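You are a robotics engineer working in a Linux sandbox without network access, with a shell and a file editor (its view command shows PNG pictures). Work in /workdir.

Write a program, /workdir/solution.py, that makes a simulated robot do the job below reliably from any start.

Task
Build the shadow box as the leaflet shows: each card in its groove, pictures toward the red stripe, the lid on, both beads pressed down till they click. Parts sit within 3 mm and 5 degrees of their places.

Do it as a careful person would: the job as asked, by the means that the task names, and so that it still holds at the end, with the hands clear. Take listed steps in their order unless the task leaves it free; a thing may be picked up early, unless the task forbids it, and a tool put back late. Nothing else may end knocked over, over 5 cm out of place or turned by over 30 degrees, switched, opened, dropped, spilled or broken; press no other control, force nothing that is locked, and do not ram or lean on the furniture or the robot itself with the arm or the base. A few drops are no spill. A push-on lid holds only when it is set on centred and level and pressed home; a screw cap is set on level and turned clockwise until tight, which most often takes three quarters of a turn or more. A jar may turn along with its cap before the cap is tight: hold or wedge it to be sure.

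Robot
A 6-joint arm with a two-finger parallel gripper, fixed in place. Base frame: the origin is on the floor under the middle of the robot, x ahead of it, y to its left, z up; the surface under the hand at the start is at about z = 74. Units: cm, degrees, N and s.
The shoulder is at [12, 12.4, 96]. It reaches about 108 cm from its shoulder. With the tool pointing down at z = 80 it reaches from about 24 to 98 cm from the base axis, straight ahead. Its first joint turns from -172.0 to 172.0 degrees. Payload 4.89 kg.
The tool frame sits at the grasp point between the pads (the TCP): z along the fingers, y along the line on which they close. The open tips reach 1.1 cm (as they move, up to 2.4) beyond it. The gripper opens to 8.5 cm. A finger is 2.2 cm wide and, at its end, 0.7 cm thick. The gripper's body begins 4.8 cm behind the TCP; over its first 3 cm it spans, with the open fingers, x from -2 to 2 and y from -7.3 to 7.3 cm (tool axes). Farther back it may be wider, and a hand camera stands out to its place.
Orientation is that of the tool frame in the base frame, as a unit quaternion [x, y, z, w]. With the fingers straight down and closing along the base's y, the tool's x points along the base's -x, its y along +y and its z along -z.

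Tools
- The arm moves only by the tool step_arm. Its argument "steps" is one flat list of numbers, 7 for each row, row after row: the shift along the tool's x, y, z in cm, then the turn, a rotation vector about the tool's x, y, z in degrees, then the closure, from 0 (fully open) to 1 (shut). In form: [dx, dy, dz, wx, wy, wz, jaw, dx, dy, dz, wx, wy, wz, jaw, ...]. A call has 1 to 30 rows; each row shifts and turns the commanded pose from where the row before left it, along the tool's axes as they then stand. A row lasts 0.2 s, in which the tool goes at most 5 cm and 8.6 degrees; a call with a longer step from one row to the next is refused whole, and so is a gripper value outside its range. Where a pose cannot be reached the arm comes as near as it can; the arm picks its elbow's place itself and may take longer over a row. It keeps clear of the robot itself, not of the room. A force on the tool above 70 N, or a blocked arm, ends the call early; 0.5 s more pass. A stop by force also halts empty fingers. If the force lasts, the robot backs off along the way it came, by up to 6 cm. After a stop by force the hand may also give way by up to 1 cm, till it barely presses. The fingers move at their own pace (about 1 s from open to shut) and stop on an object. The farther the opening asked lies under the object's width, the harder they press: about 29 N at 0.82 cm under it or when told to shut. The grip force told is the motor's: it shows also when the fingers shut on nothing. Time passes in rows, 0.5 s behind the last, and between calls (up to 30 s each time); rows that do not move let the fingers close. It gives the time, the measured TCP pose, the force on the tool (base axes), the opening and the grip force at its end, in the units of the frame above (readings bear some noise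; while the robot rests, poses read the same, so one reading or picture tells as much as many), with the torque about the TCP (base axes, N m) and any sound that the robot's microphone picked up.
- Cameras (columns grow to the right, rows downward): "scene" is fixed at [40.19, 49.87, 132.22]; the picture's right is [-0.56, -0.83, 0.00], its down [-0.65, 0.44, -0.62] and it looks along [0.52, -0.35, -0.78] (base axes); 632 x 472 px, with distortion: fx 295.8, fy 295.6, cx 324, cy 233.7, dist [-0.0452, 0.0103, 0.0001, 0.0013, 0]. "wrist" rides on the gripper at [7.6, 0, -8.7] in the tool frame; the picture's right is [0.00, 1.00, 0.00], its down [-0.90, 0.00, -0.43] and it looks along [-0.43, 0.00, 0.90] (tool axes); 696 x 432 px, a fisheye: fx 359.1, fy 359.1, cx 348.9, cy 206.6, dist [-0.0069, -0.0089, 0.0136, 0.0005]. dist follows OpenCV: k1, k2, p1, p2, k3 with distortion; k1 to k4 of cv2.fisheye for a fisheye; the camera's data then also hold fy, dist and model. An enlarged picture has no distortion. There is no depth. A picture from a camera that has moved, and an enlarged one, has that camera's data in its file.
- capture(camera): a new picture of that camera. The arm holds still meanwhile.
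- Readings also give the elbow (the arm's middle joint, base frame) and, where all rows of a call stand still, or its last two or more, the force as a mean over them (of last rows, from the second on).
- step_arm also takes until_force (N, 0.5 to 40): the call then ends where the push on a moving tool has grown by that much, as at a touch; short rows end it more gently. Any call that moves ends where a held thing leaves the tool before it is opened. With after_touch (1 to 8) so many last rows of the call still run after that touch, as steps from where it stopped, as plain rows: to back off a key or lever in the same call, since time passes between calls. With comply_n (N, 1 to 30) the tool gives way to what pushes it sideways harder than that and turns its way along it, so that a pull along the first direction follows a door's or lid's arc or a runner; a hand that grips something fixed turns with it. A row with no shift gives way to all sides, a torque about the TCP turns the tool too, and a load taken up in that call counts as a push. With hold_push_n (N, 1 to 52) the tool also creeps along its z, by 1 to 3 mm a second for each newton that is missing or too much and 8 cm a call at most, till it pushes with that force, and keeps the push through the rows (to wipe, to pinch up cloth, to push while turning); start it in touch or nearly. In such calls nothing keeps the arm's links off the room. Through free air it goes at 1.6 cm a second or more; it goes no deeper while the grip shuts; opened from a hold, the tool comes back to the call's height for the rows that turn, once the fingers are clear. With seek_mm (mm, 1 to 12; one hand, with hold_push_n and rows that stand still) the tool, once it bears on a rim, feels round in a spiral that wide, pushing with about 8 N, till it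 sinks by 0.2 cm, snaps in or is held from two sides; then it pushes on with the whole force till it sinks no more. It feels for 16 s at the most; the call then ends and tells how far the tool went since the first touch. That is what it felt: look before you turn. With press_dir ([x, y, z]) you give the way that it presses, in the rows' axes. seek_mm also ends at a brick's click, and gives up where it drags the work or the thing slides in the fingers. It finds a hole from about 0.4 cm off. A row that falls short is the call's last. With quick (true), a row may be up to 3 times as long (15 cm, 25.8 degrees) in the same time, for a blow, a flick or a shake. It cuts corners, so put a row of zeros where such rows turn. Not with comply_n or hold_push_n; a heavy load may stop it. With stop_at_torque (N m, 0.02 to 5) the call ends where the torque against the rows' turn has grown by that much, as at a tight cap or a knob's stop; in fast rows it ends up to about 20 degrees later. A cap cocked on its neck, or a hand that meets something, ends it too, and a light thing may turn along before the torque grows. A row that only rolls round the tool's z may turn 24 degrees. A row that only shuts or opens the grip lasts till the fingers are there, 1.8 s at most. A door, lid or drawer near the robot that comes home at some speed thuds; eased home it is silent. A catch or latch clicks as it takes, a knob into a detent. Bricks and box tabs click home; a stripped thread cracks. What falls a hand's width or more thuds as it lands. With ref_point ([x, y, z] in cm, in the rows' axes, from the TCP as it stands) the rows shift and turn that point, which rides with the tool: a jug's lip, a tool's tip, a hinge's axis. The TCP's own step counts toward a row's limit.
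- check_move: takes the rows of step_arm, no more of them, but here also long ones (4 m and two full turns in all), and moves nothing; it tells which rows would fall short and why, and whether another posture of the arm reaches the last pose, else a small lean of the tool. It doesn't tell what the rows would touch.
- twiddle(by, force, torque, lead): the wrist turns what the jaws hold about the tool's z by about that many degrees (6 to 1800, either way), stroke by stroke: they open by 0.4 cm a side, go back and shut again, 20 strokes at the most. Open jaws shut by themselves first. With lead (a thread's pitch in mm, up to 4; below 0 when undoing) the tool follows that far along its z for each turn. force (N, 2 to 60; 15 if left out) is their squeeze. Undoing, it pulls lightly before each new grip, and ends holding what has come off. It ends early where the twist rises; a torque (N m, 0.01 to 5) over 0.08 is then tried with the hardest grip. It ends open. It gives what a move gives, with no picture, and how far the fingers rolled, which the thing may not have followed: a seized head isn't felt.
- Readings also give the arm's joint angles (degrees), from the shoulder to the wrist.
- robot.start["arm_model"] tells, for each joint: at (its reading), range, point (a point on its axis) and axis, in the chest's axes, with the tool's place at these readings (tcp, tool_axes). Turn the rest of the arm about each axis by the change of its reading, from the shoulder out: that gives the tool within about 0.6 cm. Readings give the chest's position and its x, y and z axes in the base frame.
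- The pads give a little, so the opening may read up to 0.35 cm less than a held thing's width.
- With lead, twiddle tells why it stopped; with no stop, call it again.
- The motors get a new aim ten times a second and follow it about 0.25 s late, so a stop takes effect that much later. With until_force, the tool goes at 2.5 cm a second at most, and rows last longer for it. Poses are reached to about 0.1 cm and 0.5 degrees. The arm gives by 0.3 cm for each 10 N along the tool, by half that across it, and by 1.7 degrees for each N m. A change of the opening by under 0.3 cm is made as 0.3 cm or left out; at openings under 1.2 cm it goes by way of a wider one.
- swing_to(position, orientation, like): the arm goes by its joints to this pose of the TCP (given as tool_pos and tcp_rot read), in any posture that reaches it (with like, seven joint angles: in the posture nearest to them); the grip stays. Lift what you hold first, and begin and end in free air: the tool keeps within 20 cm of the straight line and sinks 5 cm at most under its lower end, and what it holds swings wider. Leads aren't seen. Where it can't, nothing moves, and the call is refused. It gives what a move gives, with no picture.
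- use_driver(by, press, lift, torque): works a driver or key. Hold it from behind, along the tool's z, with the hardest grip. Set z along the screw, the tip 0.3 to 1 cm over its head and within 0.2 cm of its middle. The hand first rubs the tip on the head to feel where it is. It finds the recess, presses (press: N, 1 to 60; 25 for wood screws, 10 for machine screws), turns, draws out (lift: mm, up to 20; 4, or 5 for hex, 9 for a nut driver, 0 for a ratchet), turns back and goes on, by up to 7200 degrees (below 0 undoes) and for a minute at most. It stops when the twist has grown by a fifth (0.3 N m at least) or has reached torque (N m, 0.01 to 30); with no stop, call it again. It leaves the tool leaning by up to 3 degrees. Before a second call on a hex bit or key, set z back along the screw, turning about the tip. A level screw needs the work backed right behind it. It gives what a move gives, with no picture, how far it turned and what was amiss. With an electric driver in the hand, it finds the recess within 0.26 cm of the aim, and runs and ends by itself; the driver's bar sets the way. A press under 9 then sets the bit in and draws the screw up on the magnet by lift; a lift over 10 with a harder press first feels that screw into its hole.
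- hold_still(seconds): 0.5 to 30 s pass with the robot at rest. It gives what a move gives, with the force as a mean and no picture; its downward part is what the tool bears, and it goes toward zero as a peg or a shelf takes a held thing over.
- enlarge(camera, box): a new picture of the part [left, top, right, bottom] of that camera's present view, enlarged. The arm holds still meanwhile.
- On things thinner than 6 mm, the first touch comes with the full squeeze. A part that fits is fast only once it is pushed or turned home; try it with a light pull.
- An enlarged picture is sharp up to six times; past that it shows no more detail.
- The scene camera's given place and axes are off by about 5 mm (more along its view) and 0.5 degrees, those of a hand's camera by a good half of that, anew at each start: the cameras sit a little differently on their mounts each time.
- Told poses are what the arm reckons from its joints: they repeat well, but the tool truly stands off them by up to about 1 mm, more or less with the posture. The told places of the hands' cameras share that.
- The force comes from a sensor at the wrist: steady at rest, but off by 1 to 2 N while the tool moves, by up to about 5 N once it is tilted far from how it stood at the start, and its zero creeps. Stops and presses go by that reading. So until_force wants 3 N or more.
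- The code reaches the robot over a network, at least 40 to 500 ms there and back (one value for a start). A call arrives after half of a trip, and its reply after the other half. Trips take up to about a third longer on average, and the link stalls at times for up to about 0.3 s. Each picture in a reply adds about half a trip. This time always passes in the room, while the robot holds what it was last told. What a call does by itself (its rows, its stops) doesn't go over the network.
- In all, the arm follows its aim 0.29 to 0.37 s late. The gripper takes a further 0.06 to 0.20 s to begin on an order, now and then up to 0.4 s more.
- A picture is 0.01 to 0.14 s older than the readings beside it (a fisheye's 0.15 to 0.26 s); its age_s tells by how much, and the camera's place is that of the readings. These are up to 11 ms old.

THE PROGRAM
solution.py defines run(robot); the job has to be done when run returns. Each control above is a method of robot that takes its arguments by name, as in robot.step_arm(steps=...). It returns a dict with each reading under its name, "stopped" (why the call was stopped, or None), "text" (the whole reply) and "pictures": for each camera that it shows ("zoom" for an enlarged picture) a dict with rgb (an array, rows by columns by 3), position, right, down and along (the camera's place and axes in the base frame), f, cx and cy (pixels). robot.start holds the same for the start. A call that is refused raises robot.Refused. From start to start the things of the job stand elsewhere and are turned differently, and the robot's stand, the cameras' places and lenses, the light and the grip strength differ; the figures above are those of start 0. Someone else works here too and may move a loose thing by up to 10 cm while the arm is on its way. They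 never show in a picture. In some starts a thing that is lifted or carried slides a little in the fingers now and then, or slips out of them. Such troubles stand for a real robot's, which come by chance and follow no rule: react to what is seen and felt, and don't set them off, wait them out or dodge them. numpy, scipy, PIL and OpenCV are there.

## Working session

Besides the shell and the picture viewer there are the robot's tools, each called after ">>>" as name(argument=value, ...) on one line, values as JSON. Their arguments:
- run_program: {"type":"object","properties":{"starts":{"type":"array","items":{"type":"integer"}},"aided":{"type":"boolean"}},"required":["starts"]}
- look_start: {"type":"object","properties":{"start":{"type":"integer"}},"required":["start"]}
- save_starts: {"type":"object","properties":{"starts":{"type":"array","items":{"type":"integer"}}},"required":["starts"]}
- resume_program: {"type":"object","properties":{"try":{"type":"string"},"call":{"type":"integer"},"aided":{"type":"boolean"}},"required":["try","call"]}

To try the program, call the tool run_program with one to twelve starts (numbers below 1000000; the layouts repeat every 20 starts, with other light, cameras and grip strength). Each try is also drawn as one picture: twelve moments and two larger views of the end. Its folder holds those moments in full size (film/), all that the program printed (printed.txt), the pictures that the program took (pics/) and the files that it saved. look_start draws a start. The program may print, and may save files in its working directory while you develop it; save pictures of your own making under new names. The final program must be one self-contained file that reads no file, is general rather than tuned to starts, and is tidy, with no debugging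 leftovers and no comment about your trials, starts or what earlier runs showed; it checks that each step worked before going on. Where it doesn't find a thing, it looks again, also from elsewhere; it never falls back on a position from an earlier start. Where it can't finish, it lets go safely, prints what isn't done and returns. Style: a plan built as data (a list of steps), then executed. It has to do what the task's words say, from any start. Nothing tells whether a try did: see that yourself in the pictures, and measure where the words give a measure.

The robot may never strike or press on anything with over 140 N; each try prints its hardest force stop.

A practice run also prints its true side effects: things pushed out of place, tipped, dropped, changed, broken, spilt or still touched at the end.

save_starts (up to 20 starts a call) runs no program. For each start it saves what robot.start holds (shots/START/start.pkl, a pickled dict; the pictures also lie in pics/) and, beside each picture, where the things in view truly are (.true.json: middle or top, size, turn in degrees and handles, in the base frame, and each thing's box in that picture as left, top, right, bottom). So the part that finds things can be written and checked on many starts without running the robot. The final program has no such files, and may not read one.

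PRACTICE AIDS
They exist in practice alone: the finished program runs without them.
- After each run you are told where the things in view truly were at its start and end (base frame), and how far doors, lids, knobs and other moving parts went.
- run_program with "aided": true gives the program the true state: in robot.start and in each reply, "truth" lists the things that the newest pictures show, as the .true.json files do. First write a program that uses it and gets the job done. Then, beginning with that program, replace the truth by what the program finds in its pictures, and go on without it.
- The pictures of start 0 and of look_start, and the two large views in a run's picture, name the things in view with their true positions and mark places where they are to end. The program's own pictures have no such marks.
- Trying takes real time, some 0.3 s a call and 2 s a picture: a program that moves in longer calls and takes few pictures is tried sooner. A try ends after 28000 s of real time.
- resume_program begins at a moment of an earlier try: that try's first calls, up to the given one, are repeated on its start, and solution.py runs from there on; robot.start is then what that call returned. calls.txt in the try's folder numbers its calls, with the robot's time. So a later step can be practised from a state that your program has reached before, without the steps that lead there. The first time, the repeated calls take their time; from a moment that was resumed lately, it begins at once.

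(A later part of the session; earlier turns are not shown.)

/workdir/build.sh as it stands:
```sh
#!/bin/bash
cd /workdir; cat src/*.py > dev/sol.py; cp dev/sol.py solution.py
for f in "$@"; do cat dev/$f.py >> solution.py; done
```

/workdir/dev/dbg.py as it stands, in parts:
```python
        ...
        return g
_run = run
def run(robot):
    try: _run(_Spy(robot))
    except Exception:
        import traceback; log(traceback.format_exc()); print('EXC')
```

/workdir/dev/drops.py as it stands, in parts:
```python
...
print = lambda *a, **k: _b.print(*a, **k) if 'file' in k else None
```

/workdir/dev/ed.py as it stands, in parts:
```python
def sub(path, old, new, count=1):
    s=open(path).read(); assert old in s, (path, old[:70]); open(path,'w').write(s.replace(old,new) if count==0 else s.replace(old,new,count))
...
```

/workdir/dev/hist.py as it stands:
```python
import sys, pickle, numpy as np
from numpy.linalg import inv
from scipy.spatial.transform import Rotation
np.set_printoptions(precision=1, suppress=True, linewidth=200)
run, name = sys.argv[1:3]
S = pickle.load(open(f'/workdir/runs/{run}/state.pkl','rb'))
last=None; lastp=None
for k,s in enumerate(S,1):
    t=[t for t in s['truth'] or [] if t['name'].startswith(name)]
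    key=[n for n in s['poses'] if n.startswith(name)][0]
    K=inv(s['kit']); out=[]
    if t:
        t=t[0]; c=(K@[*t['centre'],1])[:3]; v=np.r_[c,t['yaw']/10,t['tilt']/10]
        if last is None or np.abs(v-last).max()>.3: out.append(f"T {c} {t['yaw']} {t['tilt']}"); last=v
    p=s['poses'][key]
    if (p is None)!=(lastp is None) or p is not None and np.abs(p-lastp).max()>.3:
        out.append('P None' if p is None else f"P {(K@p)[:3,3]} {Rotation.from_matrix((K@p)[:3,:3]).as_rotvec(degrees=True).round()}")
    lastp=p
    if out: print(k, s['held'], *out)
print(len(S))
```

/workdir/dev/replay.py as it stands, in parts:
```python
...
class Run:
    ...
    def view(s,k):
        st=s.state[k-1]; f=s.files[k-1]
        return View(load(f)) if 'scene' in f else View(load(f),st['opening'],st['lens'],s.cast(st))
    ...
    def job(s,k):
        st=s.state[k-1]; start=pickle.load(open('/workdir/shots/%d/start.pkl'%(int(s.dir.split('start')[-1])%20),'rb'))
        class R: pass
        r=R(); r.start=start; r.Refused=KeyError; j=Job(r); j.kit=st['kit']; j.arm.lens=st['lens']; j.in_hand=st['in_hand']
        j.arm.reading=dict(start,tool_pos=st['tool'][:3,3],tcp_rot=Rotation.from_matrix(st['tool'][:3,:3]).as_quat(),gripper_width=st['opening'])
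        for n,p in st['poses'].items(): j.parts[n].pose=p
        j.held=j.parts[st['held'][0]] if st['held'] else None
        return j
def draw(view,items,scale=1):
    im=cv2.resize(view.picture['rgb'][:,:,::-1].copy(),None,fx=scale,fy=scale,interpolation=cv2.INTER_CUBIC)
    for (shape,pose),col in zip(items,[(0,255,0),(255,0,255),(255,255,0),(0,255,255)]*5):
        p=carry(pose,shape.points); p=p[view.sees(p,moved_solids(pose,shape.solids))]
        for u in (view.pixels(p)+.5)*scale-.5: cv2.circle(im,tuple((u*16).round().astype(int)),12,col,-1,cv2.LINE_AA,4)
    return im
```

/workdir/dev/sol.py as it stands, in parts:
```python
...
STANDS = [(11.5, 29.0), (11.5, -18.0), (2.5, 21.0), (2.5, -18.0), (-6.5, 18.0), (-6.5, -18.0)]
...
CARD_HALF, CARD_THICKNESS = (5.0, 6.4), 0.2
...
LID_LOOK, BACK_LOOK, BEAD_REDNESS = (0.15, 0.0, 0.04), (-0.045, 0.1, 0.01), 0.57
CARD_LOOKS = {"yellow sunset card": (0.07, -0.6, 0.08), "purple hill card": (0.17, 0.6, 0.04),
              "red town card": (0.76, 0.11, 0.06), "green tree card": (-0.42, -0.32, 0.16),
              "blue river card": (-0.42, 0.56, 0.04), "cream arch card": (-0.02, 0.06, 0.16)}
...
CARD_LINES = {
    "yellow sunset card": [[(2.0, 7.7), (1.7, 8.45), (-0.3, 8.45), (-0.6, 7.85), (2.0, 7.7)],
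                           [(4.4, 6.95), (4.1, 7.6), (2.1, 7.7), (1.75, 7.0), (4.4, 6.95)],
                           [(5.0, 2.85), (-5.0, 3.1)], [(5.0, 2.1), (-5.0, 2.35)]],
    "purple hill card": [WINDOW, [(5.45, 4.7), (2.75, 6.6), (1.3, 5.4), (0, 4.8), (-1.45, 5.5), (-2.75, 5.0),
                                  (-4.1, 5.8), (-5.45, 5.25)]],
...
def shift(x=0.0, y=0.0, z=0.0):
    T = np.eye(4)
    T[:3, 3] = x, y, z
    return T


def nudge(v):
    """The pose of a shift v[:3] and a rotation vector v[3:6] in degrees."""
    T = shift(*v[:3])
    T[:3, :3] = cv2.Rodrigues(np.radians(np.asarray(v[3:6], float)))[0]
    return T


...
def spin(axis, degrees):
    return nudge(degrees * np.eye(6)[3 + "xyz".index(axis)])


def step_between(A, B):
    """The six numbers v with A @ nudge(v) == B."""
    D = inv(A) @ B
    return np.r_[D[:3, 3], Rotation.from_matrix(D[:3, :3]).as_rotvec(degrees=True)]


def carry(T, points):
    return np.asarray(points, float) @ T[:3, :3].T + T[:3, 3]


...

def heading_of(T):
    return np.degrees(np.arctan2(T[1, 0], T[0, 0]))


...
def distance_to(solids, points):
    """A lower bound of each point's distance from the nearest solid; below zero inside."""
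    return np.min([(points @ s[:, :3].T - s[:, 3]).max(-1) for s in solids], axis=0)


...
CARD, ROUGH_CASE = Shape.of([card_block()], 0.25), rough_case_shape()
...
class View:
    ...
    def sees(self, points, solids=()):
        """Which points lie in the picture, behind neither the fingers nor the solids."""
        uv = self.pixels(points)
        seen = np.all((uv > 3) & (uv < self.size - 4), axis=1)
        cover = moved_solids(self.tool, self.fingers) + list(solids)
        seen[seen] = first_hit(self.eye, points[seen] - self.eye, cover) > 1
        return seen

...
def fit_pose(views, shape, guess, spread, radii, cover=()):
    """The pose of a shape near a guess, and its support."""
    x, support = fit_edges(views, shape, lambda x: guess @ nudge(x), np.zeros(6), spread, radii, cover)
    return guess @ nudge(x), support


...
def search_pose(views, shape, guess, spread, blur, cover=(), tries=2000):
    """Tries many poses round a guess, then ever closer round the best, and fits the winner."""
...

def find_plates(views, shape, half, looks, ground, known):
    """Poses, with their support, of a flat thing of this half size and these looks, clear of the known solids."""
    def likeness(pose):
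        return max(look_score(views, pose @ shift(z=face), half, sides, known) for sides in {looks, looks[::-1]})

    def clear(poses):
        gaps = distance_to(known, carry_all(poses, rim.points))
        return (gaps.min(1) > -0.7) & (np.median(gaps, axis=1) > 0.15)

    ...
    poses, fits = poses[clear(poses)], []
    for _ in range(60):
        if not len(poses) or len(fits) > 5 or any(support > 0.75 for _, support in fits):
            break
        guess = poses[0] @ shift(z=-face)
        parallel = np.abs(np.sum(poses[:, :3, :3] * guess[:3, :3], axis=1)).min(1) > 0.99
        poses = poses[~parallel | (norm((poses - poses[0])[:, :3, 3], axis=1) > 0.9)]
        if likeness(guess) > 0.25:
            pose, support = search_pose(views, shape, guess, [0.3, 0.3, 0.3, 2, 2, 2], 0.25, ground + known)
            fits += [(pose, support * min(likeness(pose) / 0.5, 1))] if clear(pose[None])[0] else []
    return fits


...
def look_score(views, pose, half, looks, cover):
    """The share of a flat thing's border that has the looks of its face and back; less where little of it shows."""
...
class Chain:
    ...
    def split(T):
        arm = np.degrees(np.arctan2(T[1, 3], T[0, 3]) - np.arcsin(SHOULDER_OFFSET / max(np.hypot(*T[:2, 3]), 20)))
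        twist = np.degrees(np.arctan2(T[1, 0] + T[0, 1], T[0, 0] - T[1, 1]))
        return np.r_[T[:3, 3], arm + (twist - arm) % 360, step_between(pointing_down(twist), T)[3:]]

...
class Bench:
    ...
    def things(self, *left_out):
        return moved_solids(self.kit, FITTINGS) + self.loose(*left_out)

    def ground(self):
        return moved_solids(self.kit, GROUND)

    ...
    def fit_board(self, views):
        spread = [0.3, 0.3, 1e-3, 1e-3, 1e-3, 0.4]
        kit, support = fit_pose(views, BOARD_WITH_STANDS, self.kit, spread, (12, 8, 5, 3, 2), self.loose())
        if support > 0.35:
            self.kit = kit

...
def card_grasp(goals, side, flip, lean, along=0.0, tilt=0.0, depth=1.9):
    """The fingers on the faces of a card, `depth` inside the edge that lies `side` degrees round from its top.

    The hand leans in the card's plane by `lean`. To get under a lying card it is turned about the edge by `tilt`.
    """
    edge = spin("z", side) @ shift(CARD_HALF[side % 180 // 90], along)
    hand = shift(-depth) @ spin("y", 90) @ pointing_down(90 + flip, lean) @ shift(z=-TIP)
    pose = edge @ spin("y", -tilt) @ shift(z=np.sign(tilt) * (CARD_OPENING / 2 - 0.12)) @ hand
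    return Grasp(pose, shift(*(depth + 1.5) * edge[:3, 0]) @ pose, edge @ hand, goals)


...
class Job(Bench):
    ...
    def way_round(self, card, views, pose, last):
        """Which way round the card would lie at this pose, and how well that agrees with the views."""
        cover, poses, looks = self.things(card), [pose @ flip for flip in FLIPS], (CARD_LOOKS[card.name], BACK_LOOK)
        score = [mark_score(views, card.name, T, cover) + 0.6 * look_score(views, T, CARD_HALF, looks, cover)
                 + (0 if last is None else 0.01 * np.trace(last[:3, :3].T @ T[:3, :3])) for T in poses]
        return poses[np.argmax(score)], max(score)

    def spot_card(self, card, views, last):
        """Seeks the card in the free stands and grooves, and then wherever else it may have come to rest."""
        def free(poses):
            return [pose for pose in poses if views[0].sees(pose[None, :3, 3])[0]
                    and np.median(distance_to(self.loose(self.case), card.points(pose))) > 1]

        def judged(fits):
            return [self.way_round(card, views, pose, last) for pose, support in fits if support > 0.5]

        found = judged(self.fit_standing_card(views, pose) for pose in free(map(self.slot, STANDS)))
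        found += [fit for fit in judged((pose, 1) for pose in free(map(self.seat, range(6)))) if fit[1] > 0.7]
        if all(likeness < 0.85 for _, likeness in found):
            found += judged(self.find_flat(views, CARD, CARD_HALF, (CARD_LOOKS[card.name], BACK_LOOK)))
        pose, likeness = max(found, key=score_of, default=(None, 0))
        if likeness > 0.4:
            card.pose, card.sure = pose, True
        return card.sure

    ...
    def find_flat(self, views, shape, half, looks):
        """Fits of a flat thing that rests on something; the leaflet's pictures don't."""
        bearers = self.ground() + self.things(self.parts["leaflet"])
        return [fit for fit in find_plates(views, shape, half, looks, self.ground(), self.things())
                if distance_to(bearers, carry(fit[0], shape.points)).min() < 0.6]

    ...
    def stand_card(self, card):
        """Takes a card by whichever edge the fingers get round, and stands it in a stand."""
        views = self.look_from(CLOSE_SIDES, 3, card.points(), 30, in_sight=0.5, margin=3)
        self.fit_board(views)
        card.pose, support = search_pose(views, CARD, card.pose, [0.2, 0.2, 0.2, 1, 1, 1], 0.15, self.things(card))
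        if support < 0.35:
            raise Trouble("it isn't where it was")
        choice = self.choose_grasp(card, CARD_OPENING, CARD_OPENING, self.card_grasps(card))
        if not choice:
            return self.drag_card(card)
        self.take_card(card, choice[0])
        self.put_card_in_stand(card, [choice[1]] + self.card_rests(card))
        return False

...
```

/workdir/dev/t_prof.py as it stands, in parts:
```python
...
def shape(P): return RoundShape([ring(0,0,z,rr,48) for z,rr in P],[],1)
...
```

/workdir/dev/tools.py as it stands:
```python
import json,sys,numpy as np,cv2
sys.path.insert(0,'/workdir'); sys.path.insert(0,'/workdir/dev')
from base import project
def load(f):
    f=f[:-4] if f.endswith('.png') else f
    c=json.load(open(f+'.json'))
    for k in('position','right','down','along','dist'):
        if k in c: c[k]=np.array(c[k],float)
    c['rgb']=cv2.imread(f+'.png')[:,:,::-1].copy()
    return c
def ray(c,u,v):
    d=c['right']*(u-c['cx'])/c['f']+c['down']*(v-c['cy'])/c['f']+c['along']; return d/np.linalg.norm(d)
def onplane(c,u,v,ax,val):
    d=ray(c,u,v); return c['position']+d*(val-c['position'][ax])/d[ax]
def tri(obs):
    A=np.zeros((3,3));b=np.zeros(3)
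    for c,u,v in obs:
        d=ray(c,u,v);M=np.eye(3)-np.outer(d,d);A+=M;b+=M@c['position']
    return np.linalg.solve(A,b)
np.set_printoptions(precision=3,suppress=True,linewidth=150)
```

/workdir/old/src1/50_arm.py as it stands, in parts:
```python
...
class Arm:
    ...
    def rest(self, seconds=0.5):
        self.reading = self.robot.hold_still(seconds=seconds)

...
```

```bash
cd /workdir && cat > dev/t_tmp4.py <<'E'
from replay import *
import sol
R=Run('021_start13')
ims=[]
for k in (105,109,113):
    j=R.job(k); views=[R.view(i) for i in range(k,k+4)]
    for n,p in j.parts.items(): p.done = n.endswith('card') and 'cream' not in n
    card=j.parts['cream arch card']; looks=(CARD_LOOKS[card.name],BACK_LOOK)
    t=time.time()
    fits=j.find_flat(views,CARD,CARD_HALF,looks)
    print(k,time.time()-t)
    for pose,s in fits:
        p,l=j.way_round(card,views,pose,None); print('  ',step_between(j.kit,p),round(s,2),round(l,2))
    truth=j.kit@shift(-1.4,-18.8,2.5)
    pose,s=search_pose(views,CARD,truth,[.3,.3,.1,.5,.5,2],.25,j.things())
    print(' true',step_between(j.kit,pose),s,j.way_round(card,views,pose,None)[1],look_score(views,pose,CARD_HALF,looks,j.things()))
    if k==105: ims=[draw(v,[(CARD,pose)]) for v in views]
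cv2.imwrite('/tmp/m.png',np.vstack([np.hstack(ims[:2]),np.hstack(ims[2:])]))
E
PYTHONPATH=dev:$PYTHONPATH python dev/t_tmp4.py
```

```text
105 19.0006046295166
   [ -1.83 -18.98   0.46  18.72   4.09 177.81] 0.39 0.62
   [  8.14  -0.28   8.57 167.95  -1.07 -63.92] 0.37 0.36
   [ -2.46 -18.26   5.29  -5.82 -37.06   3.35] 0.33 0.53
   [ -7.8   -3.08   3.52 156.6   -0.71 -87.02] 0.03 0.26
   [ -8.22 -18.78   4.78 141.08   1.12 109.45] 0.06 0.34
   [ -8.13  -4.42   3.67 151.    -4.32 -90.8 ] 0.04 0.41
 true [ -1.35 -18.64   2.53  -0.    -0.35   0.02] 0.8877949739503523 1.1757116682228894 0.6154401210048023
109 21.05702495574951
   [  10.54   -0.23    3.47 -101.62 -106.54   34.99] 0.0 0.19
   [  10.43   -0.51    4.3  -106.73 -102.17   40.67] 0.2 0.19
   [  10.12    0.48    4.34    0.47 -149.47   -0.58] 0.14 0.29
   [   8.94    0.93    7.75 -163.99   -9.54   56.1 ] 0.17 0.28
   [  10.25   -1.91    4.23   -1.33 -148.56    1.33] 0.19 0.3
   [  10.3     0.76    3.42  -95.81 -104.55   32.77] 0.02 0.13
 true [ -1.26 -18.71   2.53   0.15  -0.67   0.  ] 0.8926074391721823 1.0678302789988114 0.44725491736651335
113 13.353688478469849
   [ -0.92 -18.66   1.22  -0.73 -10.95  -0.24] 0.57 0.66
   [ -1.94 -18.59   2.04  -1.18 -23.78  -0.29] 0.55 1.04
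   [ -1.34 -18.62   1.42   0.23 -18.29   0.22] 0.57 0.81
   [  -1.53  -18.87   -1.07   -0.28 -177.3    -2.65] 0.0 0.48
 true [ -1.34 -18.55   2.54   0.13  -0.17  -0.03] 0.8781420173825236 1.1951078099974939 0.6754726795014888
```

View /tmp/m.png

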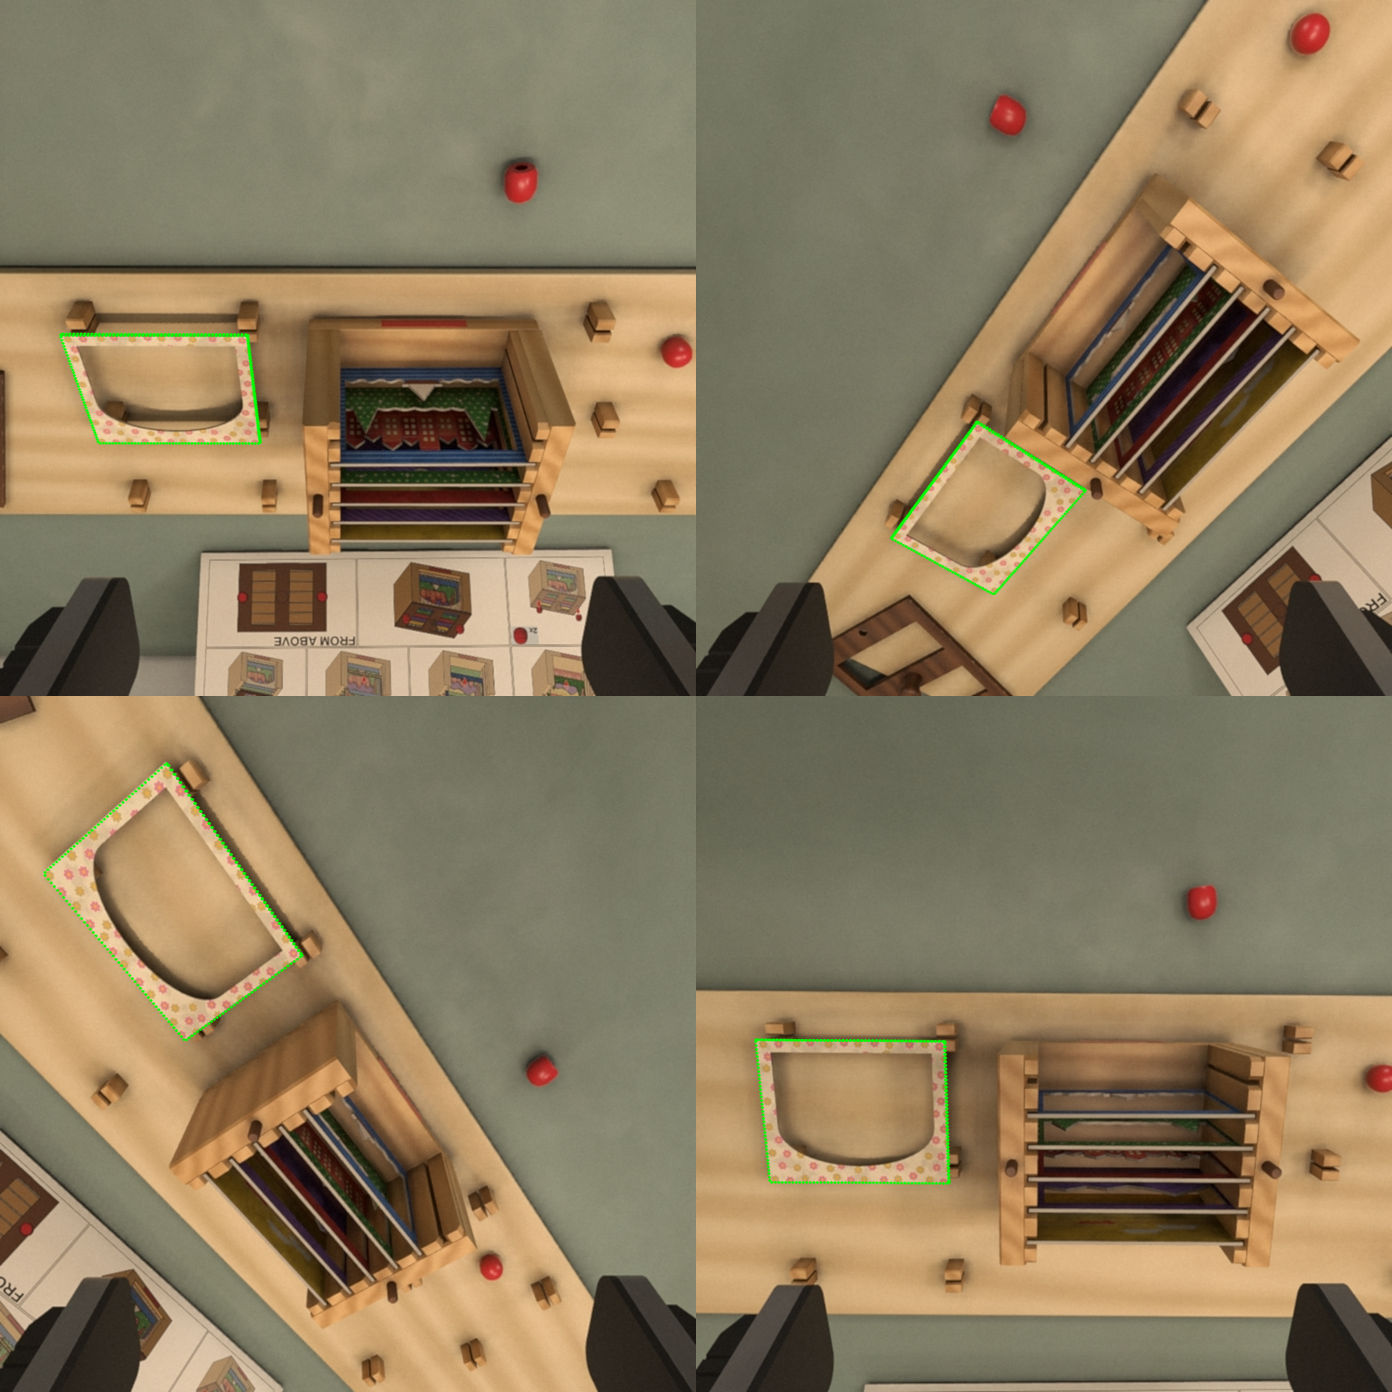

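```bash
cd /workdir && cat > dev/t_tmp4.py <<'E'
from replay import *
import sol
def swing_plate(views, shape, half, pose, cover):
    hinges = [spin("z", side) @ shift(half[side % 180 // 90]) for side in (0, 90, 180, 270)]
    guesses = [pose @ hinge @ spin("y", angle) @ inv(hinge) for hinge in hinges for angle in range(-36, 37, 6)]
    return max((fit_pose(views, shape, guess, [0.3, 0.3, 0.3, 2, 2, 2], (6, 4, 2), cover) for guess in guesses), key=score_of)
R=Run('021_start13')
for k,gs in ((105,[[ -1.83,-18.98,0.46,18.72,4.09,177.81],[-2.46,-18.26,5.29,-5.82,-37.06,3.35]]),(113,[[-0.92,-18.66,1.22,-0.73,-10.95,-0.24],[-1.94,-18.59,2.04,-1.18,-23.78,-0.29],[-1.34,-18.62,1.42,0.23,-18.29,0.22]])):
    j=R.job(k); views=[R.view(i) for i in range(k,k+4)]
    for g in gs:
        t=time.time(); p=j.kit@nudge(g)
        for i in range(2):
            p,s=swing_plate(views,CARD,CARD_HALF,p,j.things()); print(k,i,step_between(j.kit,p),round(s,2),round(time.time()-t))
E
PYTHONPATH=dev:$PYTHONPATH python dev/t_tmp4.py; cat dev/t_spot.py
```

```text
105 0 [ -1.59 -19.13  -0.53  12.4    5.55 178.41] 0.67 6
105 1 [ -1.58 -19.13  -0.58  12.64   6.13 178.33] 0.66 11
105 0 [ -1.33 -18.65   2.47  -0.5   -0.92  -0.03] 0.89 6
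105 1 [ -1.34 -18.64   2.52  -0.05  -0.5    0.  ] 0.89 11
113 0 [ -1.32 -18.56   2.51   0.16  -0.28  -0.03] 0.88 5
113 1 [ -1.33 -18.55   2.53   0.17  -0.14  -0.02] 0.88 10
113 0 [ -1.63 -18.66   0.7   -0.49  -5.95  -0.23] 0.68 6
113 1 [ -1.83 -18.6    1.64  -0.16 -17.08  -0.16] 0.69 11
113 0 [ -1.34 -18.56   2.54   0.18  -0.12  -0.02] 0.88 6
113 1 [ -1.33 -18.55   2.53   0.17  -0.14  -0.01] 0.88 11
from replay import *
import re,sys,os,sol
from multiprocessing import Pool
def calls(pats):
    for pat in pats:
      for d in sorted(glob.glob('/workdir/runs/'+pat)):
        if not os.path.exists(d+'/state.pkl'): continue
        pics=[];name=None
        for l in open(d+'/log.txt'):
            l=l.strip()
            if l.startswith('.pic'): pics.append(int(l[4:]))
            elif l.startswith('>search'): pics=[]; name=re.match(r'>search (.*?) \[call',l).group(1); first=True
            elif l.startswith('<spot_card') and pics:
                yield d.split('/')[-1],name,pics; pics=[]
def f(c):
    run,name,pics=c; R=Run(run); j=R.job(pics[-1]); card=j.parts[name]; card.pose=None; j.held=None
    j.parts["leaflet"].pose=find_leaflet(View(load(R.files[1]),8.5,cast=R.cast(R.state[2])),R.state[2]["kit"])[0]
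    last=[s['poses'][name] for s in R.state[:pics[0]] if s['poses'][name] is not None][-1]
    views=[R.view(k) for k in pics]; j.fit_board(views); ok=j.spot_card(card,views,last)
    tr=[t for k in range(pics[0]-1,len(R.state)) for t in R.state[k]['truth'] or [] if t['name']==name][:1]
    s=f'{run[-9:]} {pics[-1]} {name[:6]} true {carry(inv(j.kit),tr[0]["centre"]).round(1) if tr else None} t{tr and tr[0]["tilt"]}'
    if ok:
        err=norm(card.pose[:3,3]-tr[0]['centre']) if tr else 99
        P=card.pose; card.pose=None; sc=[]
        for n in CARD_LINES:
            c2=Part(CARD,n); sc.append(j.way_round(c2,views,P,None)[1])
        s+=f' err {err:.1f} {(inv(j.kit)@P)[:3,3].round(1) if err>1 else ""} own {sc[list(CARD_LINES).index(name)]:.2f} all {np.round(sc,2)} look {look_score(views,P,CARD_HALF,(CARD_LOOKS[name],BACK_LOOK),j.things()):.2f}'
    return s
if __name__=='__main__':
    for s in Pool(2).imap(f,list(calls(sys.argv[1:]))): print(s,flush=True)
```

```bash
cd /workdir && cat > dev/dropstat2.py <<'E'
import sys, glob, os, pickle, numpy as np
from numpy.linalg import inv
from scipy.spatial.transform import Rotation
np.set_printoptions(precision=1, suppress=True, linewidth=200)
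for pat in sys.argv[1:]:
  for d in sorted(glob.glob('/workdir/runs/'+pat)):
    if not os.path.exists(d+'/state.pkl'): continue
    S=pickle.load(open(d+'/state.pkl','rb')); out=[]
    for name in S[0]['poses']:
        if not name.endswith('card'): continue
        had=False; n=0
        for k,s in enumerate(S):
            if s['poses'][name] is not None: had=True
            elif had:
                t=[t for s2 in S[k:k+12] for t in s2['truth'] or [] if t['name']==name][:1]
                if t:
                    c=(inv(s['kit'])@[*t[0]['centre'],1])[:3]
                    ks=[i for i in range(k,len(S)) if S[i]['poses'][name] is None or name in S[i]['held']]
                    out.append(f"{name[:2]}({c[0]:.0f},{c[1]:.0f},{c[2]:.1f})t{t[0]['tilt']}:{ks[-1]-k}")
                break
    print(d.split('/')[-1],*out)
E
python dev/dropstat2.py '016*' '018*' '019*' '021*'
```

```text
016_start0
016_start10
016_start11 ye(5,0,6.6)t0:3
016_start12 ye(12,28,5.0)t0:49 pu(12,-18,5.0)t0:8
016_start14
016_start2
016_start3
016_start5 re(3,21,5.0)t0:6
016_start6 ye(12,28,5.1)t0:47 gr(3,-18,5.1)t0:14
016_start7
016_start8 ye(12,28,5.1)t0:15 pu(3,0,6.7)t0:3
016_start9
018_start10 ye(11,29,5.0)t0:5 pu(7,-18,4.4)t66:14 re(3,21,5.0)t0:5 gr(-2,-18,4.3)t67:47 bl(-3,0,6.6)t0:126 cr(-6,-18,5.0)t0:5
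018_start2 ye(11,29,5.1)t1:5 pu(8,-14,4.6)t27:40 re(3,21,5.1)t0:21 gr(-3,-22,5.3)t90:14 bl(-6,17,5.1)t0:5 cr(-7,-18,5.1)t0:5
018_start6 ye(14,15,1.1)t110:78 pu(7,-11,5.1)t9:44 re(16,31,0.2)t90:31 gr(-1,-0,6.7)t0:69 bl(-1,18,2.6)t90:32 cr(-6,-18,5.1)t0:62
018_start9 ye(12,29,5.1)t0:5 pu(7,-13,5.0)t14:49 re(1,-0,6.7)t0:110 gr(7,-22,1.7)t90:14 bl(-6,18,5.1)t0:5 cr(-6,-20,6.2)t11:5
019_start0
019_start12 re(3,21,5.1)t0:36
019_start16
019_start3
019_start4
019_start9 pu(11,-18,5.0)t0:98
021_start0 ye(11,29,6.4)t14:14 pu(6,-7,7.9)t5:14 re(2,21,5.0)t0:6 gr(3,-18,5.0)t0:10 bl(-7,18,5.0)t0:5 cr(-1,-17,2.5)t90:14
021_start1 ye(12,29,5.1)t0:3 pu(12,-18,5.1)t0:5 re(5,14,1.2)t90:38
021_start13 ye(7,14,4.9)t12:18 pu(11,-18,5.0)t0:5 re(-2,26,3.0)t126:23 gr(5,-21,1.8)t76:14 bl(-6,19,6.2)t12:14 cr(-1,-19,2.5)t90:63
021_start14 ye(12,29,5.0)t0:5 pu(12,-17,5.0)t0:5 re(3,21,5.0)t0:5 gr(-1,-1,13.6)t35:14 bl(-6,18,5.0)t0:5 cr(-6,-19,5.0)t1:5
021_start18 ye(12,29,5.0)t0:5 pu(12,-18,5.0)t0:5 re(1,1,13.2)t47:14 gr(3,-18,5.0)t0:5 bl(-6,17,5.0)t0:5 cr(-1,-18,2.5)t90:14
021_start8 ye(7,21,3.2)t53:22 pu(11,-7,1.6)t90:24 re(8,20,2.6)t90:23 gr(-2,-9,11.6)t89:14 bl(-6,18,5.1)t0:5 cr(-1,-18,2.6)t90:75
```

```bash
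cd /workdir && cat dev/ed.py && PYTHONPATH=dev:$PYTHONPATH python - <<'E'
from ed import *
sub(V,'''def find_plates(views, shape, half, looks, ground, known):''','''def fit_plate(views, shape, half, guess, ground, known):
    """The pose of a flat thing near a guess, and the support. A weak fit is also tried swung about each edge."""
    spread, cover = [0.3, 0.3, 0.3, 2, 2, 2], ground + known
    fits = [search_pose(views, shape, guess, spread, 0.25, cover)]
    if 0.3 < fits[0][1] < 0.75:
        for side, angle in product((0, 90, 180, 270), range(-36, 37, 6)):
            swung = fits[0][0] @ edge_of(half, side) @ spin("y", angle) @ inv(edge_of(half, side))
            if distance_to(ground, carry(swung, shape.points)).min() > -0.4:
                fits.append(fit_pose(views, shape, swung, spread, (6, 4, 2), cover))
    return max(fits, key=score_of)


def find_plates(views, shape, half, looks, ground, known):''')
sub(V,'''search_pose(views, shape, guess, [0.3, 0.3, 0.3, 2, 2, 2], 0.25, ground + known)
            fits +=''','''fit_plate(views, shape, half, guess, ground, known)
            fits +=''')
sub(G,'''def heading_of(T):''','''def edge_of(half, side):
    """The middle of the edge that lies `side` degrees round a rectangle of this half size, with x outward."""
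    return spin("z", side) @ shift(half[side % 180 // 90])


def heading_of(T):''')
sub(J,'''    edge = spin("z", side) @ shift(CARD_HALF[side % 180 // 90], along)''','''    edge = edge_of(CARD_HALF, side) @ shift(y=along)''')
sub(J,'''search_pose(views, CARD, card.pose, [0.2, 0.2, 0.2, 1, 1, 1], 0.15, self.things(card))''','''fit_plate(views, CARD, CARD_HALF, card.pose, self.ground(), self.things(card))''')
E
./build.sh; cat > dev/t_spot2.py <<'E'
# replays searches of runs without logs: groups of wide views while the card's pose is None
from replay import *
import sys,os
from multiprocessing import Pool
def calls(pats):
    for pat in pats:
      for d in sorted(glob.glob('/workdir/runs/'+pat)):
        S=pickle.load(open(d+'/state.pkl','rb'))
        for name in CARD_LINES:
            had=False
            for k,s in enumerate(S):
                if s['poses'][name] is not None: had=True
                elif had:
                    n=0
                    while k+n<len(S) and n<4 and S[k+n]['poses'][name] is None: n+=1
                    t=[t for s2 in S[k:k+12] for t in s2['truth'] or [] if t['name']==name][:1]
                    if t and (t[0]['tilt']>3): yield d.split('/')[-1],name,list(range(k+1,k+n+1)),t[0]
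                    break
def f(c):
    run,name,pics,tr=c; R=Run(run); j=R.job(pics[-1]); card=j.parts[name]; card.pose=None; j.held=None
    last=[s['poses'][name] for s in R.state[:pics[0]] if s['poses'][name] is not None][-1]
    views=[R.view(k) for k in pics]; t=time.time(); j.fit_board(views); ok=j.spot_card(card,views,last)
    s=f'{run[-7:]} {pics[-1]} {name[:6]} {carry(inv(j.kit),tr["centre"]).round(0)} t{tr["tilt"]} {time.time()-t:.0f}s'
    if ok: s+=f' err {norm(card.pose[:3,3]-tr["centre"]):.1f}'
    return s
if __name__=='__main__':
    for s in Pool(2).imap(f,list(calls(sys.argv[1:]))): print(s,flush=True)
E
PYTHONPATH=dev:$PYTHONPATH timeout 570 python dev/t_spot2.py '021*'
```

```text
def sub(path, old, new, count=1):
    s=open(path).read(); assert old in s, (path, old[:70]); open(path,'w').write(s.replace(old,new) if count==0 else s.replace(old,new,count))
def between(path, a, b, new):
    s=open(path).read(); i=s.index(a); j=s.index(b,i) if b else len(s); open(path,'w').write(s[:i]+new+s[j:])
H,G,M,V,A,B,J=['/workdir/src/'+n for n in('00_head.py','10_geometry.py','20_models.py','30_vision.py','50_arm.py','55_bench.py','60_job.py')]
_start0 19 yellow [11. 29.  6.] t14 11s err 0.0
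_start0 36 purple [ 6. -7.  8.] t5 60s err 0.2
_start0 83 cream  [ -1. -17.   3.] t90 24s err 0.1
_start1 33 red to [ 5. 14.  1.] t90 14s err 0.2
start13 19 yellow [ 7. 14.  5.] t12 47s
start13 48 red to [-2. 26.  3.] t126 40s err 0.3
start13 74 green  [  5. -21.   2.] t76 15s err 0.1
start13 91 blue r [-6. 19.  6.] t12 15s err 0.2
start13 108 cream  [ -1. -19.   3.] t90 40s err 0.2
start14 43 green  [-1. -1. 14.] t35 16s err 0.1
start18 35 red to [ 1.  1. 13.] t47 14s err 0.1
start18 68 cream  [ -1. -18.   3.] t90 18s err 0.1
_start8 19 yellow [ 7. 21.  3.] t53 8s err 0.1
_start8 44 purple [11. -7.  2.] t90 11s err 0.2
_start8 71 red to [ 8. 20.  3.] t90 15s err 0.3
_start8 97 green  [-2. -9. 12.] t89 16s err 0.1
_start8 122 cream  [ -1. -18.   3.] t90 18s err 0.2
```

```bash
cd /workdir && python dev/hist.py 021_start8 cream | tail -n +5; python dev/hist.py 021_start8 purple | tail -n +5
```

```text
11 [] P [ -6.5 -18.    5. ] [  0. -89.  -0.]
119 [] T [ -1.2 -18.4   2.6] -90.0 90 P None
123 [] P [ -1.2 -18.4   2.5] [ 0.  0. -0.]
127 ['cream arch card'] T [ -6.5 -20.3  12. ] -129.0 90
128 [] T [ -6.5 -20.3   6.5] 1.0 90 P None
184 [] P [ -6.4 -20.3   6.3] [-69. -69.  69.]
188 ['cream arch card'] T [ -6.5 -18.1  10.3] -90.0 0
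189 [] T [ -6.8 -18.1   5.1] -90.0 1 P None
193 [] T [ -6.3 -18.1   5.1] -90.0 1 P [ -6.4 -18.    4.9] [  0. -89.   0.]
194 ['cream arch card'] T [-4.4 -0.1 19.9] -90.0 0
195 [] T [-4.7 -0.2  6.7] -90.0 0 P [-4.7 -0.1  6.7] [  0. -90.   0.]
195
11 [] P [ 11.6 -18.    4.9] [  0. -90.  -0.]
41 [] T [11.5 -6.8  1.6] -95.0 90 P None
45 [] P [11.5 -6.8  1.4] [-12.   1.  -5.]
49 ['purple hill card'] T [ 11.5 -15.5  11.8] 46.0 90
50 ['purple hill card'] T [ 11.5 -15.5  11.9] -151.0 90
51 [] T [ 11.6 -15.6   6.5] 0.0 90 P None
55 [] P [ 11.6 -15.5   6.3] [-69.  69. -69.]
59 ['purple hill card'] T [ 11.6 -18.1  10.6] -90.0 0
60 [] T [ 11.7 -17.9   5.1] -90.0 0 P None
64 [] P [ 11.5 -18.    5. ] [ -0. -90.  -0.]
65 ['purple hill card'] T [ 2.9 -0.1 19.8] -90.0 0
66 [] T [ 3.  -0.1  6.7] -90.0 0 P [ 3.  -0.   6.7] [ -0. -90.   0.]
164 [] T [ 2.7 -0.   6.7] -90.0 0
195 [] P [ 2.9 -0.   6.6] [  0. -90.   0.]
195
```

```bash
cd /workdir && PYTHONPATH=dev:$PYTHONPATH python - <<'E'
from ed import *
sub(J,'''        """Seeks the card in the free stands and grooves, and then wherever else it may have come to rest."""''','''        """Seeks the card at its last place, in the free stands and grooves, and then wherever else it may rest."""''')
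sub(J,'''            return [pose for pose in poses if views[0].sees(pose[None, :3, 3])[0]
''','''            return [pose for pose in poses if pose is not None and views[0].sees(pose[None, :3, 3])[0]
''')
sub(J,'''for pose in free(map(self.slot, STANDS)))''','''for pose in free([last, *map(self.slot, STANDS)]))''')
E
cat > dev/nocards.py <<'E'

PLAN = PLAN[:1] + PLAN[7:]
E
sed -i 's/^DROP_KINDS, SEED = .*/DROP_KINDS, SEED = ("lid", "bead"), 1/' dev/drops.py
sed -i 's/^_run = run$/_run0 = run/; s/try: _run(_Spy(robot))/try: globals().get("_run", _run0)(_Spy(robot))/' dev/dbg.py
./build.sh dbg drops nocards
```

```text
(no output)
```

>>> run_program(starts=[0,3,6,9,12,15], aided=true)

```text
start 0: the program ran to its end; ended at 1340 s after 613 calls; force stops 0; side effects: none; picture: runs/022_start0/film.png
truly, at the start (base frame, cm): yellow sunset card middle [66.5, 57.0, 80.1], turned -90.0 degrees; purple hill card middle [66.5, 10.0, 80.1], turned -90.0 degrees; red town card middle [57.5, 49.0, 80.1], turned -90.0 degrees; green tree card middle [57.5, 10.0, 80.1], turned -90.0 degrees; blue river card middle [48.5, 46.0, 80.1], turned -90.0 degrees; cream arch card middle [48.5, 10.0, 80.1], turned -90.0 degrees; slotted lid middle [65.2, -10.3, 76.6], turned -160.0 degrees; red end bead middle [63.9, 37.5, 76.1], turned 68.0 degrees; red end bead middle [60.4, 44.4, 76.1], turned -79.0 degrees
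truly, at the end (base frame, cm): yellow sunset card middle [66.5, 57.0, 80.1], turned -90.0 degrees; purple hill card middle [66.5, 10.0, 80.1], turned -90.0 degrees; red town card middle [57.5, 49.0, 80.1], turned -90.0 degrees; green tree card middle [57.5, 10.0, 80.1], turned -90.0 degrees; blue river card middle [48.5, 46.0, 80.1], turned -90.0 degrees; cream arch card middle [48.5, 10.0, 80.1], turned -90.0 degrees; slotted lid middle [72.0, 28.2, 75.5], turned 90.0 degrees; red end bead middle [63.9, 37.5, 76.1], turned 68.0 degrees; red end bead middle [60.4, 44.4, 76.1], turned -79.0 degrees; shadow box leaflet middle [87.2, 22.3, 87.3], turned -90.0 degrees; grooved case middle [55.0, 28.0, 81.8], turned -90.0 degrees; shadow box project board middle [58.0, 28.0, 75.7], turned -90.0 degrees

start 3: the program ran to its end; ended at 422 s after 210 calls; force stops 0; side effects: none; picture: runs/022_start3/film.png
truly, at the start (base frame, cm): yellow sunset card middle [66.5, 57.0, 80.1], turned -90.0 degrees; purple hill card middle [66.5, 10.0, 80.1], turned -90.0 degrees; red town card middle [57.5, 49.0, 80.1], turned -90.0 degrees; green tree card middle [57.5, 10.0, 80.1], turned -90.0 degrees; blue river card middle [48.5, 46.0, 80.1], turned -90.0 degrees; cream arch card middle [48.5, 10.0, 80.1], turned -90.0 degrees; slotted lid middle [59.0, -16.1, 76.5], turned -107.0 degrees; red end bead middle [66.3, 33.2, 76.1], turned 81.0 degrees; grooved case middle [55.0, 28.0, 81.8], turned -90.0 degrees; shadow box project board middle [58.0, 28.0, 75.7], turned -90.0 degrees
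truly, at the end (base frame, cm): yellow sunset card middle [66.5, 57.0, 80.1], turned -90.0 degrees; purple hill card middle [66.5, 10.0, 80.1], turned -90.0 degrees; red town card middle [57.5, 49.0, 80.1], turned -90.0 degrees; green tree card middle [57.5, 10.0, 80.1], turned -90.0 degrees; blue river card middle [48.5, 46.0, 80.1], turned -90.0 degrees; cream arch card middle [48.5, 10.0, 80.1], turned -90.0 degrees; slotted lid middle [68.7, 28.1, 76.6], turned -95.0 degrees; red end bead middle [66.9, 33.1, 76.1], turned 83.0 degrees; grooved case middle [55.0, 28.0, 81.8], turned -90.0 degrees; shadow box project board middle [58.0, 28.0, 75.7], turned -90.0 degrees; shadow box leaflet middle [84.3, 24.8, 87.3], turned -96.0 degrees

start 6: the program ran to its end; ended at 492 s after 236 calls; force stops 0; side effects: none; picture: runs/022_start6/film.png
truly, at the start (base frame, cm): yellow sunset card middle [66.5, 52.0, 80.1], turned -90.0 degrees; purple hill card middle [66.5, 5.0, 80.1], turned -90.0 degrees; red town card middle [57.5, 44.0, 80.1], turned -90.0 degrees; green tree card middle [57.5, 5.0, 80.1], turned -90.0 degrees; blue river card middle [48.5, 41.0, 80.1], turned -90.0 degrees; cream arch card middle [48.5, 5.0, 80.1], turned -90.0 degrees; slotted lid middle [57.1, -11.1, 76.6], turned -17.0 degrees; red end bead middle [63.2, 37.3, 76.1], turned -140.0 degrees; red end bead middle [52.4, 47.4, 76.1], turned 151.0 degrees; grooved case middle [55.0, 23.0, 81.8], turned -90.0 degrees; shadow box project board middle [58.0, 23.0, 75.7], turned -90.0 degrees; shadow box leaflet middle [85.1, 28.7, 87.3], turned -87.0 degrees
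truly, at the end (base frame, cm): yellow sunset card middle [66.5, 52.0, 80.1], turned -90.0 degrees; purple hill card middle [66.5, 5.0, 80.1], turned -90.0 degrees; red town card middle [57.5, 44.0, 80.1], turned -90.0 degrees; green tree card middle [57.5, 5.0, 80.1], turned -90.0 degrees; blue river card middle [48.5, 41.0, 80.1], turned -90.0 degrees; cream arch card middle [48.5, 5.0, 80.1], turned -90.0 degrees; slotted lid middle [55.0, 23.1, 88.4], turned -90.0 degrees; red end bead middle [63.2, 37.3, 76.1], turned -140.0 degrees; red end bead middle [52.4, 47.4, 76.1], turned 151.0 degrees; grooved case middle [55.0, 23.0, 81.8], turned -90.0 degrees; shadow box project board middle [58.0, 23.0, 75.7], turned -90.0 degrees

start 9: the program ran to its end; ended at 385 s after 157 calls; force stops 0; side effects: none; picture: runs/022_start9/film.png
truly, at the start (base frame, cm): yellow sunset card middle [87.3, -20.9, 80.1], turned -135.0 degrees; purple hill card middle [54.1, -54.1, 80.1], turned -135.0 degrees; red town card middle [75.3, -20.2, 80.1], turned -135.0 degrees; green tree card middle [47.7, -47.7, 80.1], turned -135.0 degrees; blue river card middle [66.8, -15.9, 80.1], turned -135.0 degrees; cream arch card middle [41.4, -41.4, 80.1], turned -135.0 degrees; slotted lid middle [38.0, -61.0, 76.6], turned -45.0 degrees; red end bead middle [83.7, -14.7, 76.1], turned 123.0 degrees; red end bead middle [59.9, -18.9, 76.1], turned -19.0 degrees; grooved case middle [58.7, -33.2, 81.8], turned -135.0 degrees; shadow box project board middle [60.8, -35.4, 75.7], turned -135.0 degrees
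truly, at the end (base frame, cm): yellow sunset card middle [87.3, -20.9, 80.1], turned -135.0 degrees; purple hill card middle [54.1, -54.1, 80.1], turned -135.0 degrees; red town card middle [75.3, -20.2, 80.1], turned -135.0 degrees; green tree card middle [47.7, -47.7, 80.1], turned -135.0 degrees; blue river card middle [66.8, -15.9, 80.1], turned -135.0 degrees; cream arch card middle [41.4, -41.4, 80.1], turned -135.0 degrees; slotted lid middle [65.7, -40.2, 81.4], turned 45.0 degrees; red end bead middle [83.7, -14.7, 76.1], turned 123.0 degrees; red end bead middle [59.9, -18.9, 76.1], turned -19.0 degrees; grooved case middle [58.7, -33.2, 81.8], turned -135.0 degrees; shadow box leaflet middle [72.5, -62.7, 87.3], turned -140.0 degrees; shadow box project board middle [60.8, -35.4, 75.7], turned -135.0 degrees

start 12: the program ran to its end; ended at 536 s after 227 calls; force stops 0; side effects: none; picture: runs/022_start12/film.png
truly, at the start (base frame, cm): yellow sunset card middle [76.5, 27.0, 80.1], turned -90.0 degrees; purple hill card middle [76.5, -20.0, 80.1], turned -90.0 degrees; red town card middle [67.5, 19.0, 80.1], turned -90.0 degrees; green tree card middle [67.5, -20.0, 80.1], turned -90.0 degrees; blue river card middle [58.5, 16.0, 80.1], turned -90.0 degrees; cream arch card middle [58.5, -20.0, 80.1], turned -90.0 degrees; slotted lid middle [75.2, -43.1, 76.6], turned 135.0 degrees; red end bead middle [64.5, 30.0, 76.1], turned 45.0 degrees; red end bead middle [71.0, 10.4, 76.1], turned -65.0 degrees
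truly, at the end (base frame, cm): yellow sunset card middle [76.5, 27.0, 80.1], turned -90.0 degrees; purple hill card middle [76.5, -20.0, 80.1], turned -90.0 degrees; red town card middle [67.5, 19.0, 80.1], turned -90.0 degrees; blue river card middle [58.5, 16.0, 80.1], turned -90.0 degrees; cream arch card middle [58.5, -20.0, 80.1], turned -90.0 degrees; slotted lid middle [65.0, -2.0, 88.4], turned -90.0 degrees; red end bead middle [64.5, 30.0, 76.1], turned 45.0 degrees; red end bead middle [69.0, 8.4, 76.1], turned -23.0 degrees; grooved case middle [65.0, -2.0, 81.8], turned -90.0 degrees; shadow box project board middle [68.0, -2.0, 75.7], turned -90.0 degrees; shadow box leaflet middle [92.6, -6.8, 87.3], turned -91.0 degrees

start 15: the program ran to its end; ended at 432 s after 207 calls; force stops 0; side effects: none; picture: runs/022_start15/film.png
truly, at the start (base frame, cm): yellow sunset card middle [66.5, 62.0, 80.1], turned -90.0 degrees; purple hill card middle [66.5, 15.0, 80.1], turned -90.0 degrees; red town card middle [57.5, 54.0, 80.1], turned -90.0 degrees; green tree card middle [57.5, 15.0, 80.1], turned -90.0 degrees; blue river card middle [48.5, 51.0, 80.1], turned -90.0 degrees; cream arch card middle [48.5, 15.0, 80.1], turned -90.0 degrees; slotted lid middle [64.5, -5.4, 76.6], turned 139.0 degrees; red end bead middle [56.3, 44.6, 76.1], turned -152.0 degrees; red end bead middle [45.8, 52.4, 76.1], turned 42.0 degrees; grooved case middle [55.0, 33.0, 81.8], turned -90.0 degrees; shadow box project board middle [58.0, 33.0, 75.7], turned -90.0 degrees
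truly, at the end (base frame, cm): yellow sunset card middle [66.5, 62.0, 80.1], turned -90.0 degrees; purple hill card middle [66.5, 15.0, 80.1], turned -90.0 degrees; red town card middle [57.5, 54.0, 80.1], turned -90.0 degrees; green tree card middle [57.5, 15.0, 80.1], turned -90.0 degrees; blue river card middle [48.5, 51.0, 80.1], turned -90.0 degrees; cream arch card middle [48.5, 15.0, 80.1], turned -90.0 degrees; slotted lid middle [72.3, 32.6, 75.7], turned 93.0 degrees; red end bead middle [56.3, 44.6, 76.1], turned -152.0 degrees; red end bead middle [45.8, 52.4, 76.1], turned 42.0 degrees; shadow box leaflet middle [85.5, 38.9, 87.3], turned -87.0 degrees; shadow box project board middle [58.0, 33.0, 75.7], turned -90.0 degrees; grooved case middle [55.0, 33.0, 81.8], turned -90.0 degrees
```

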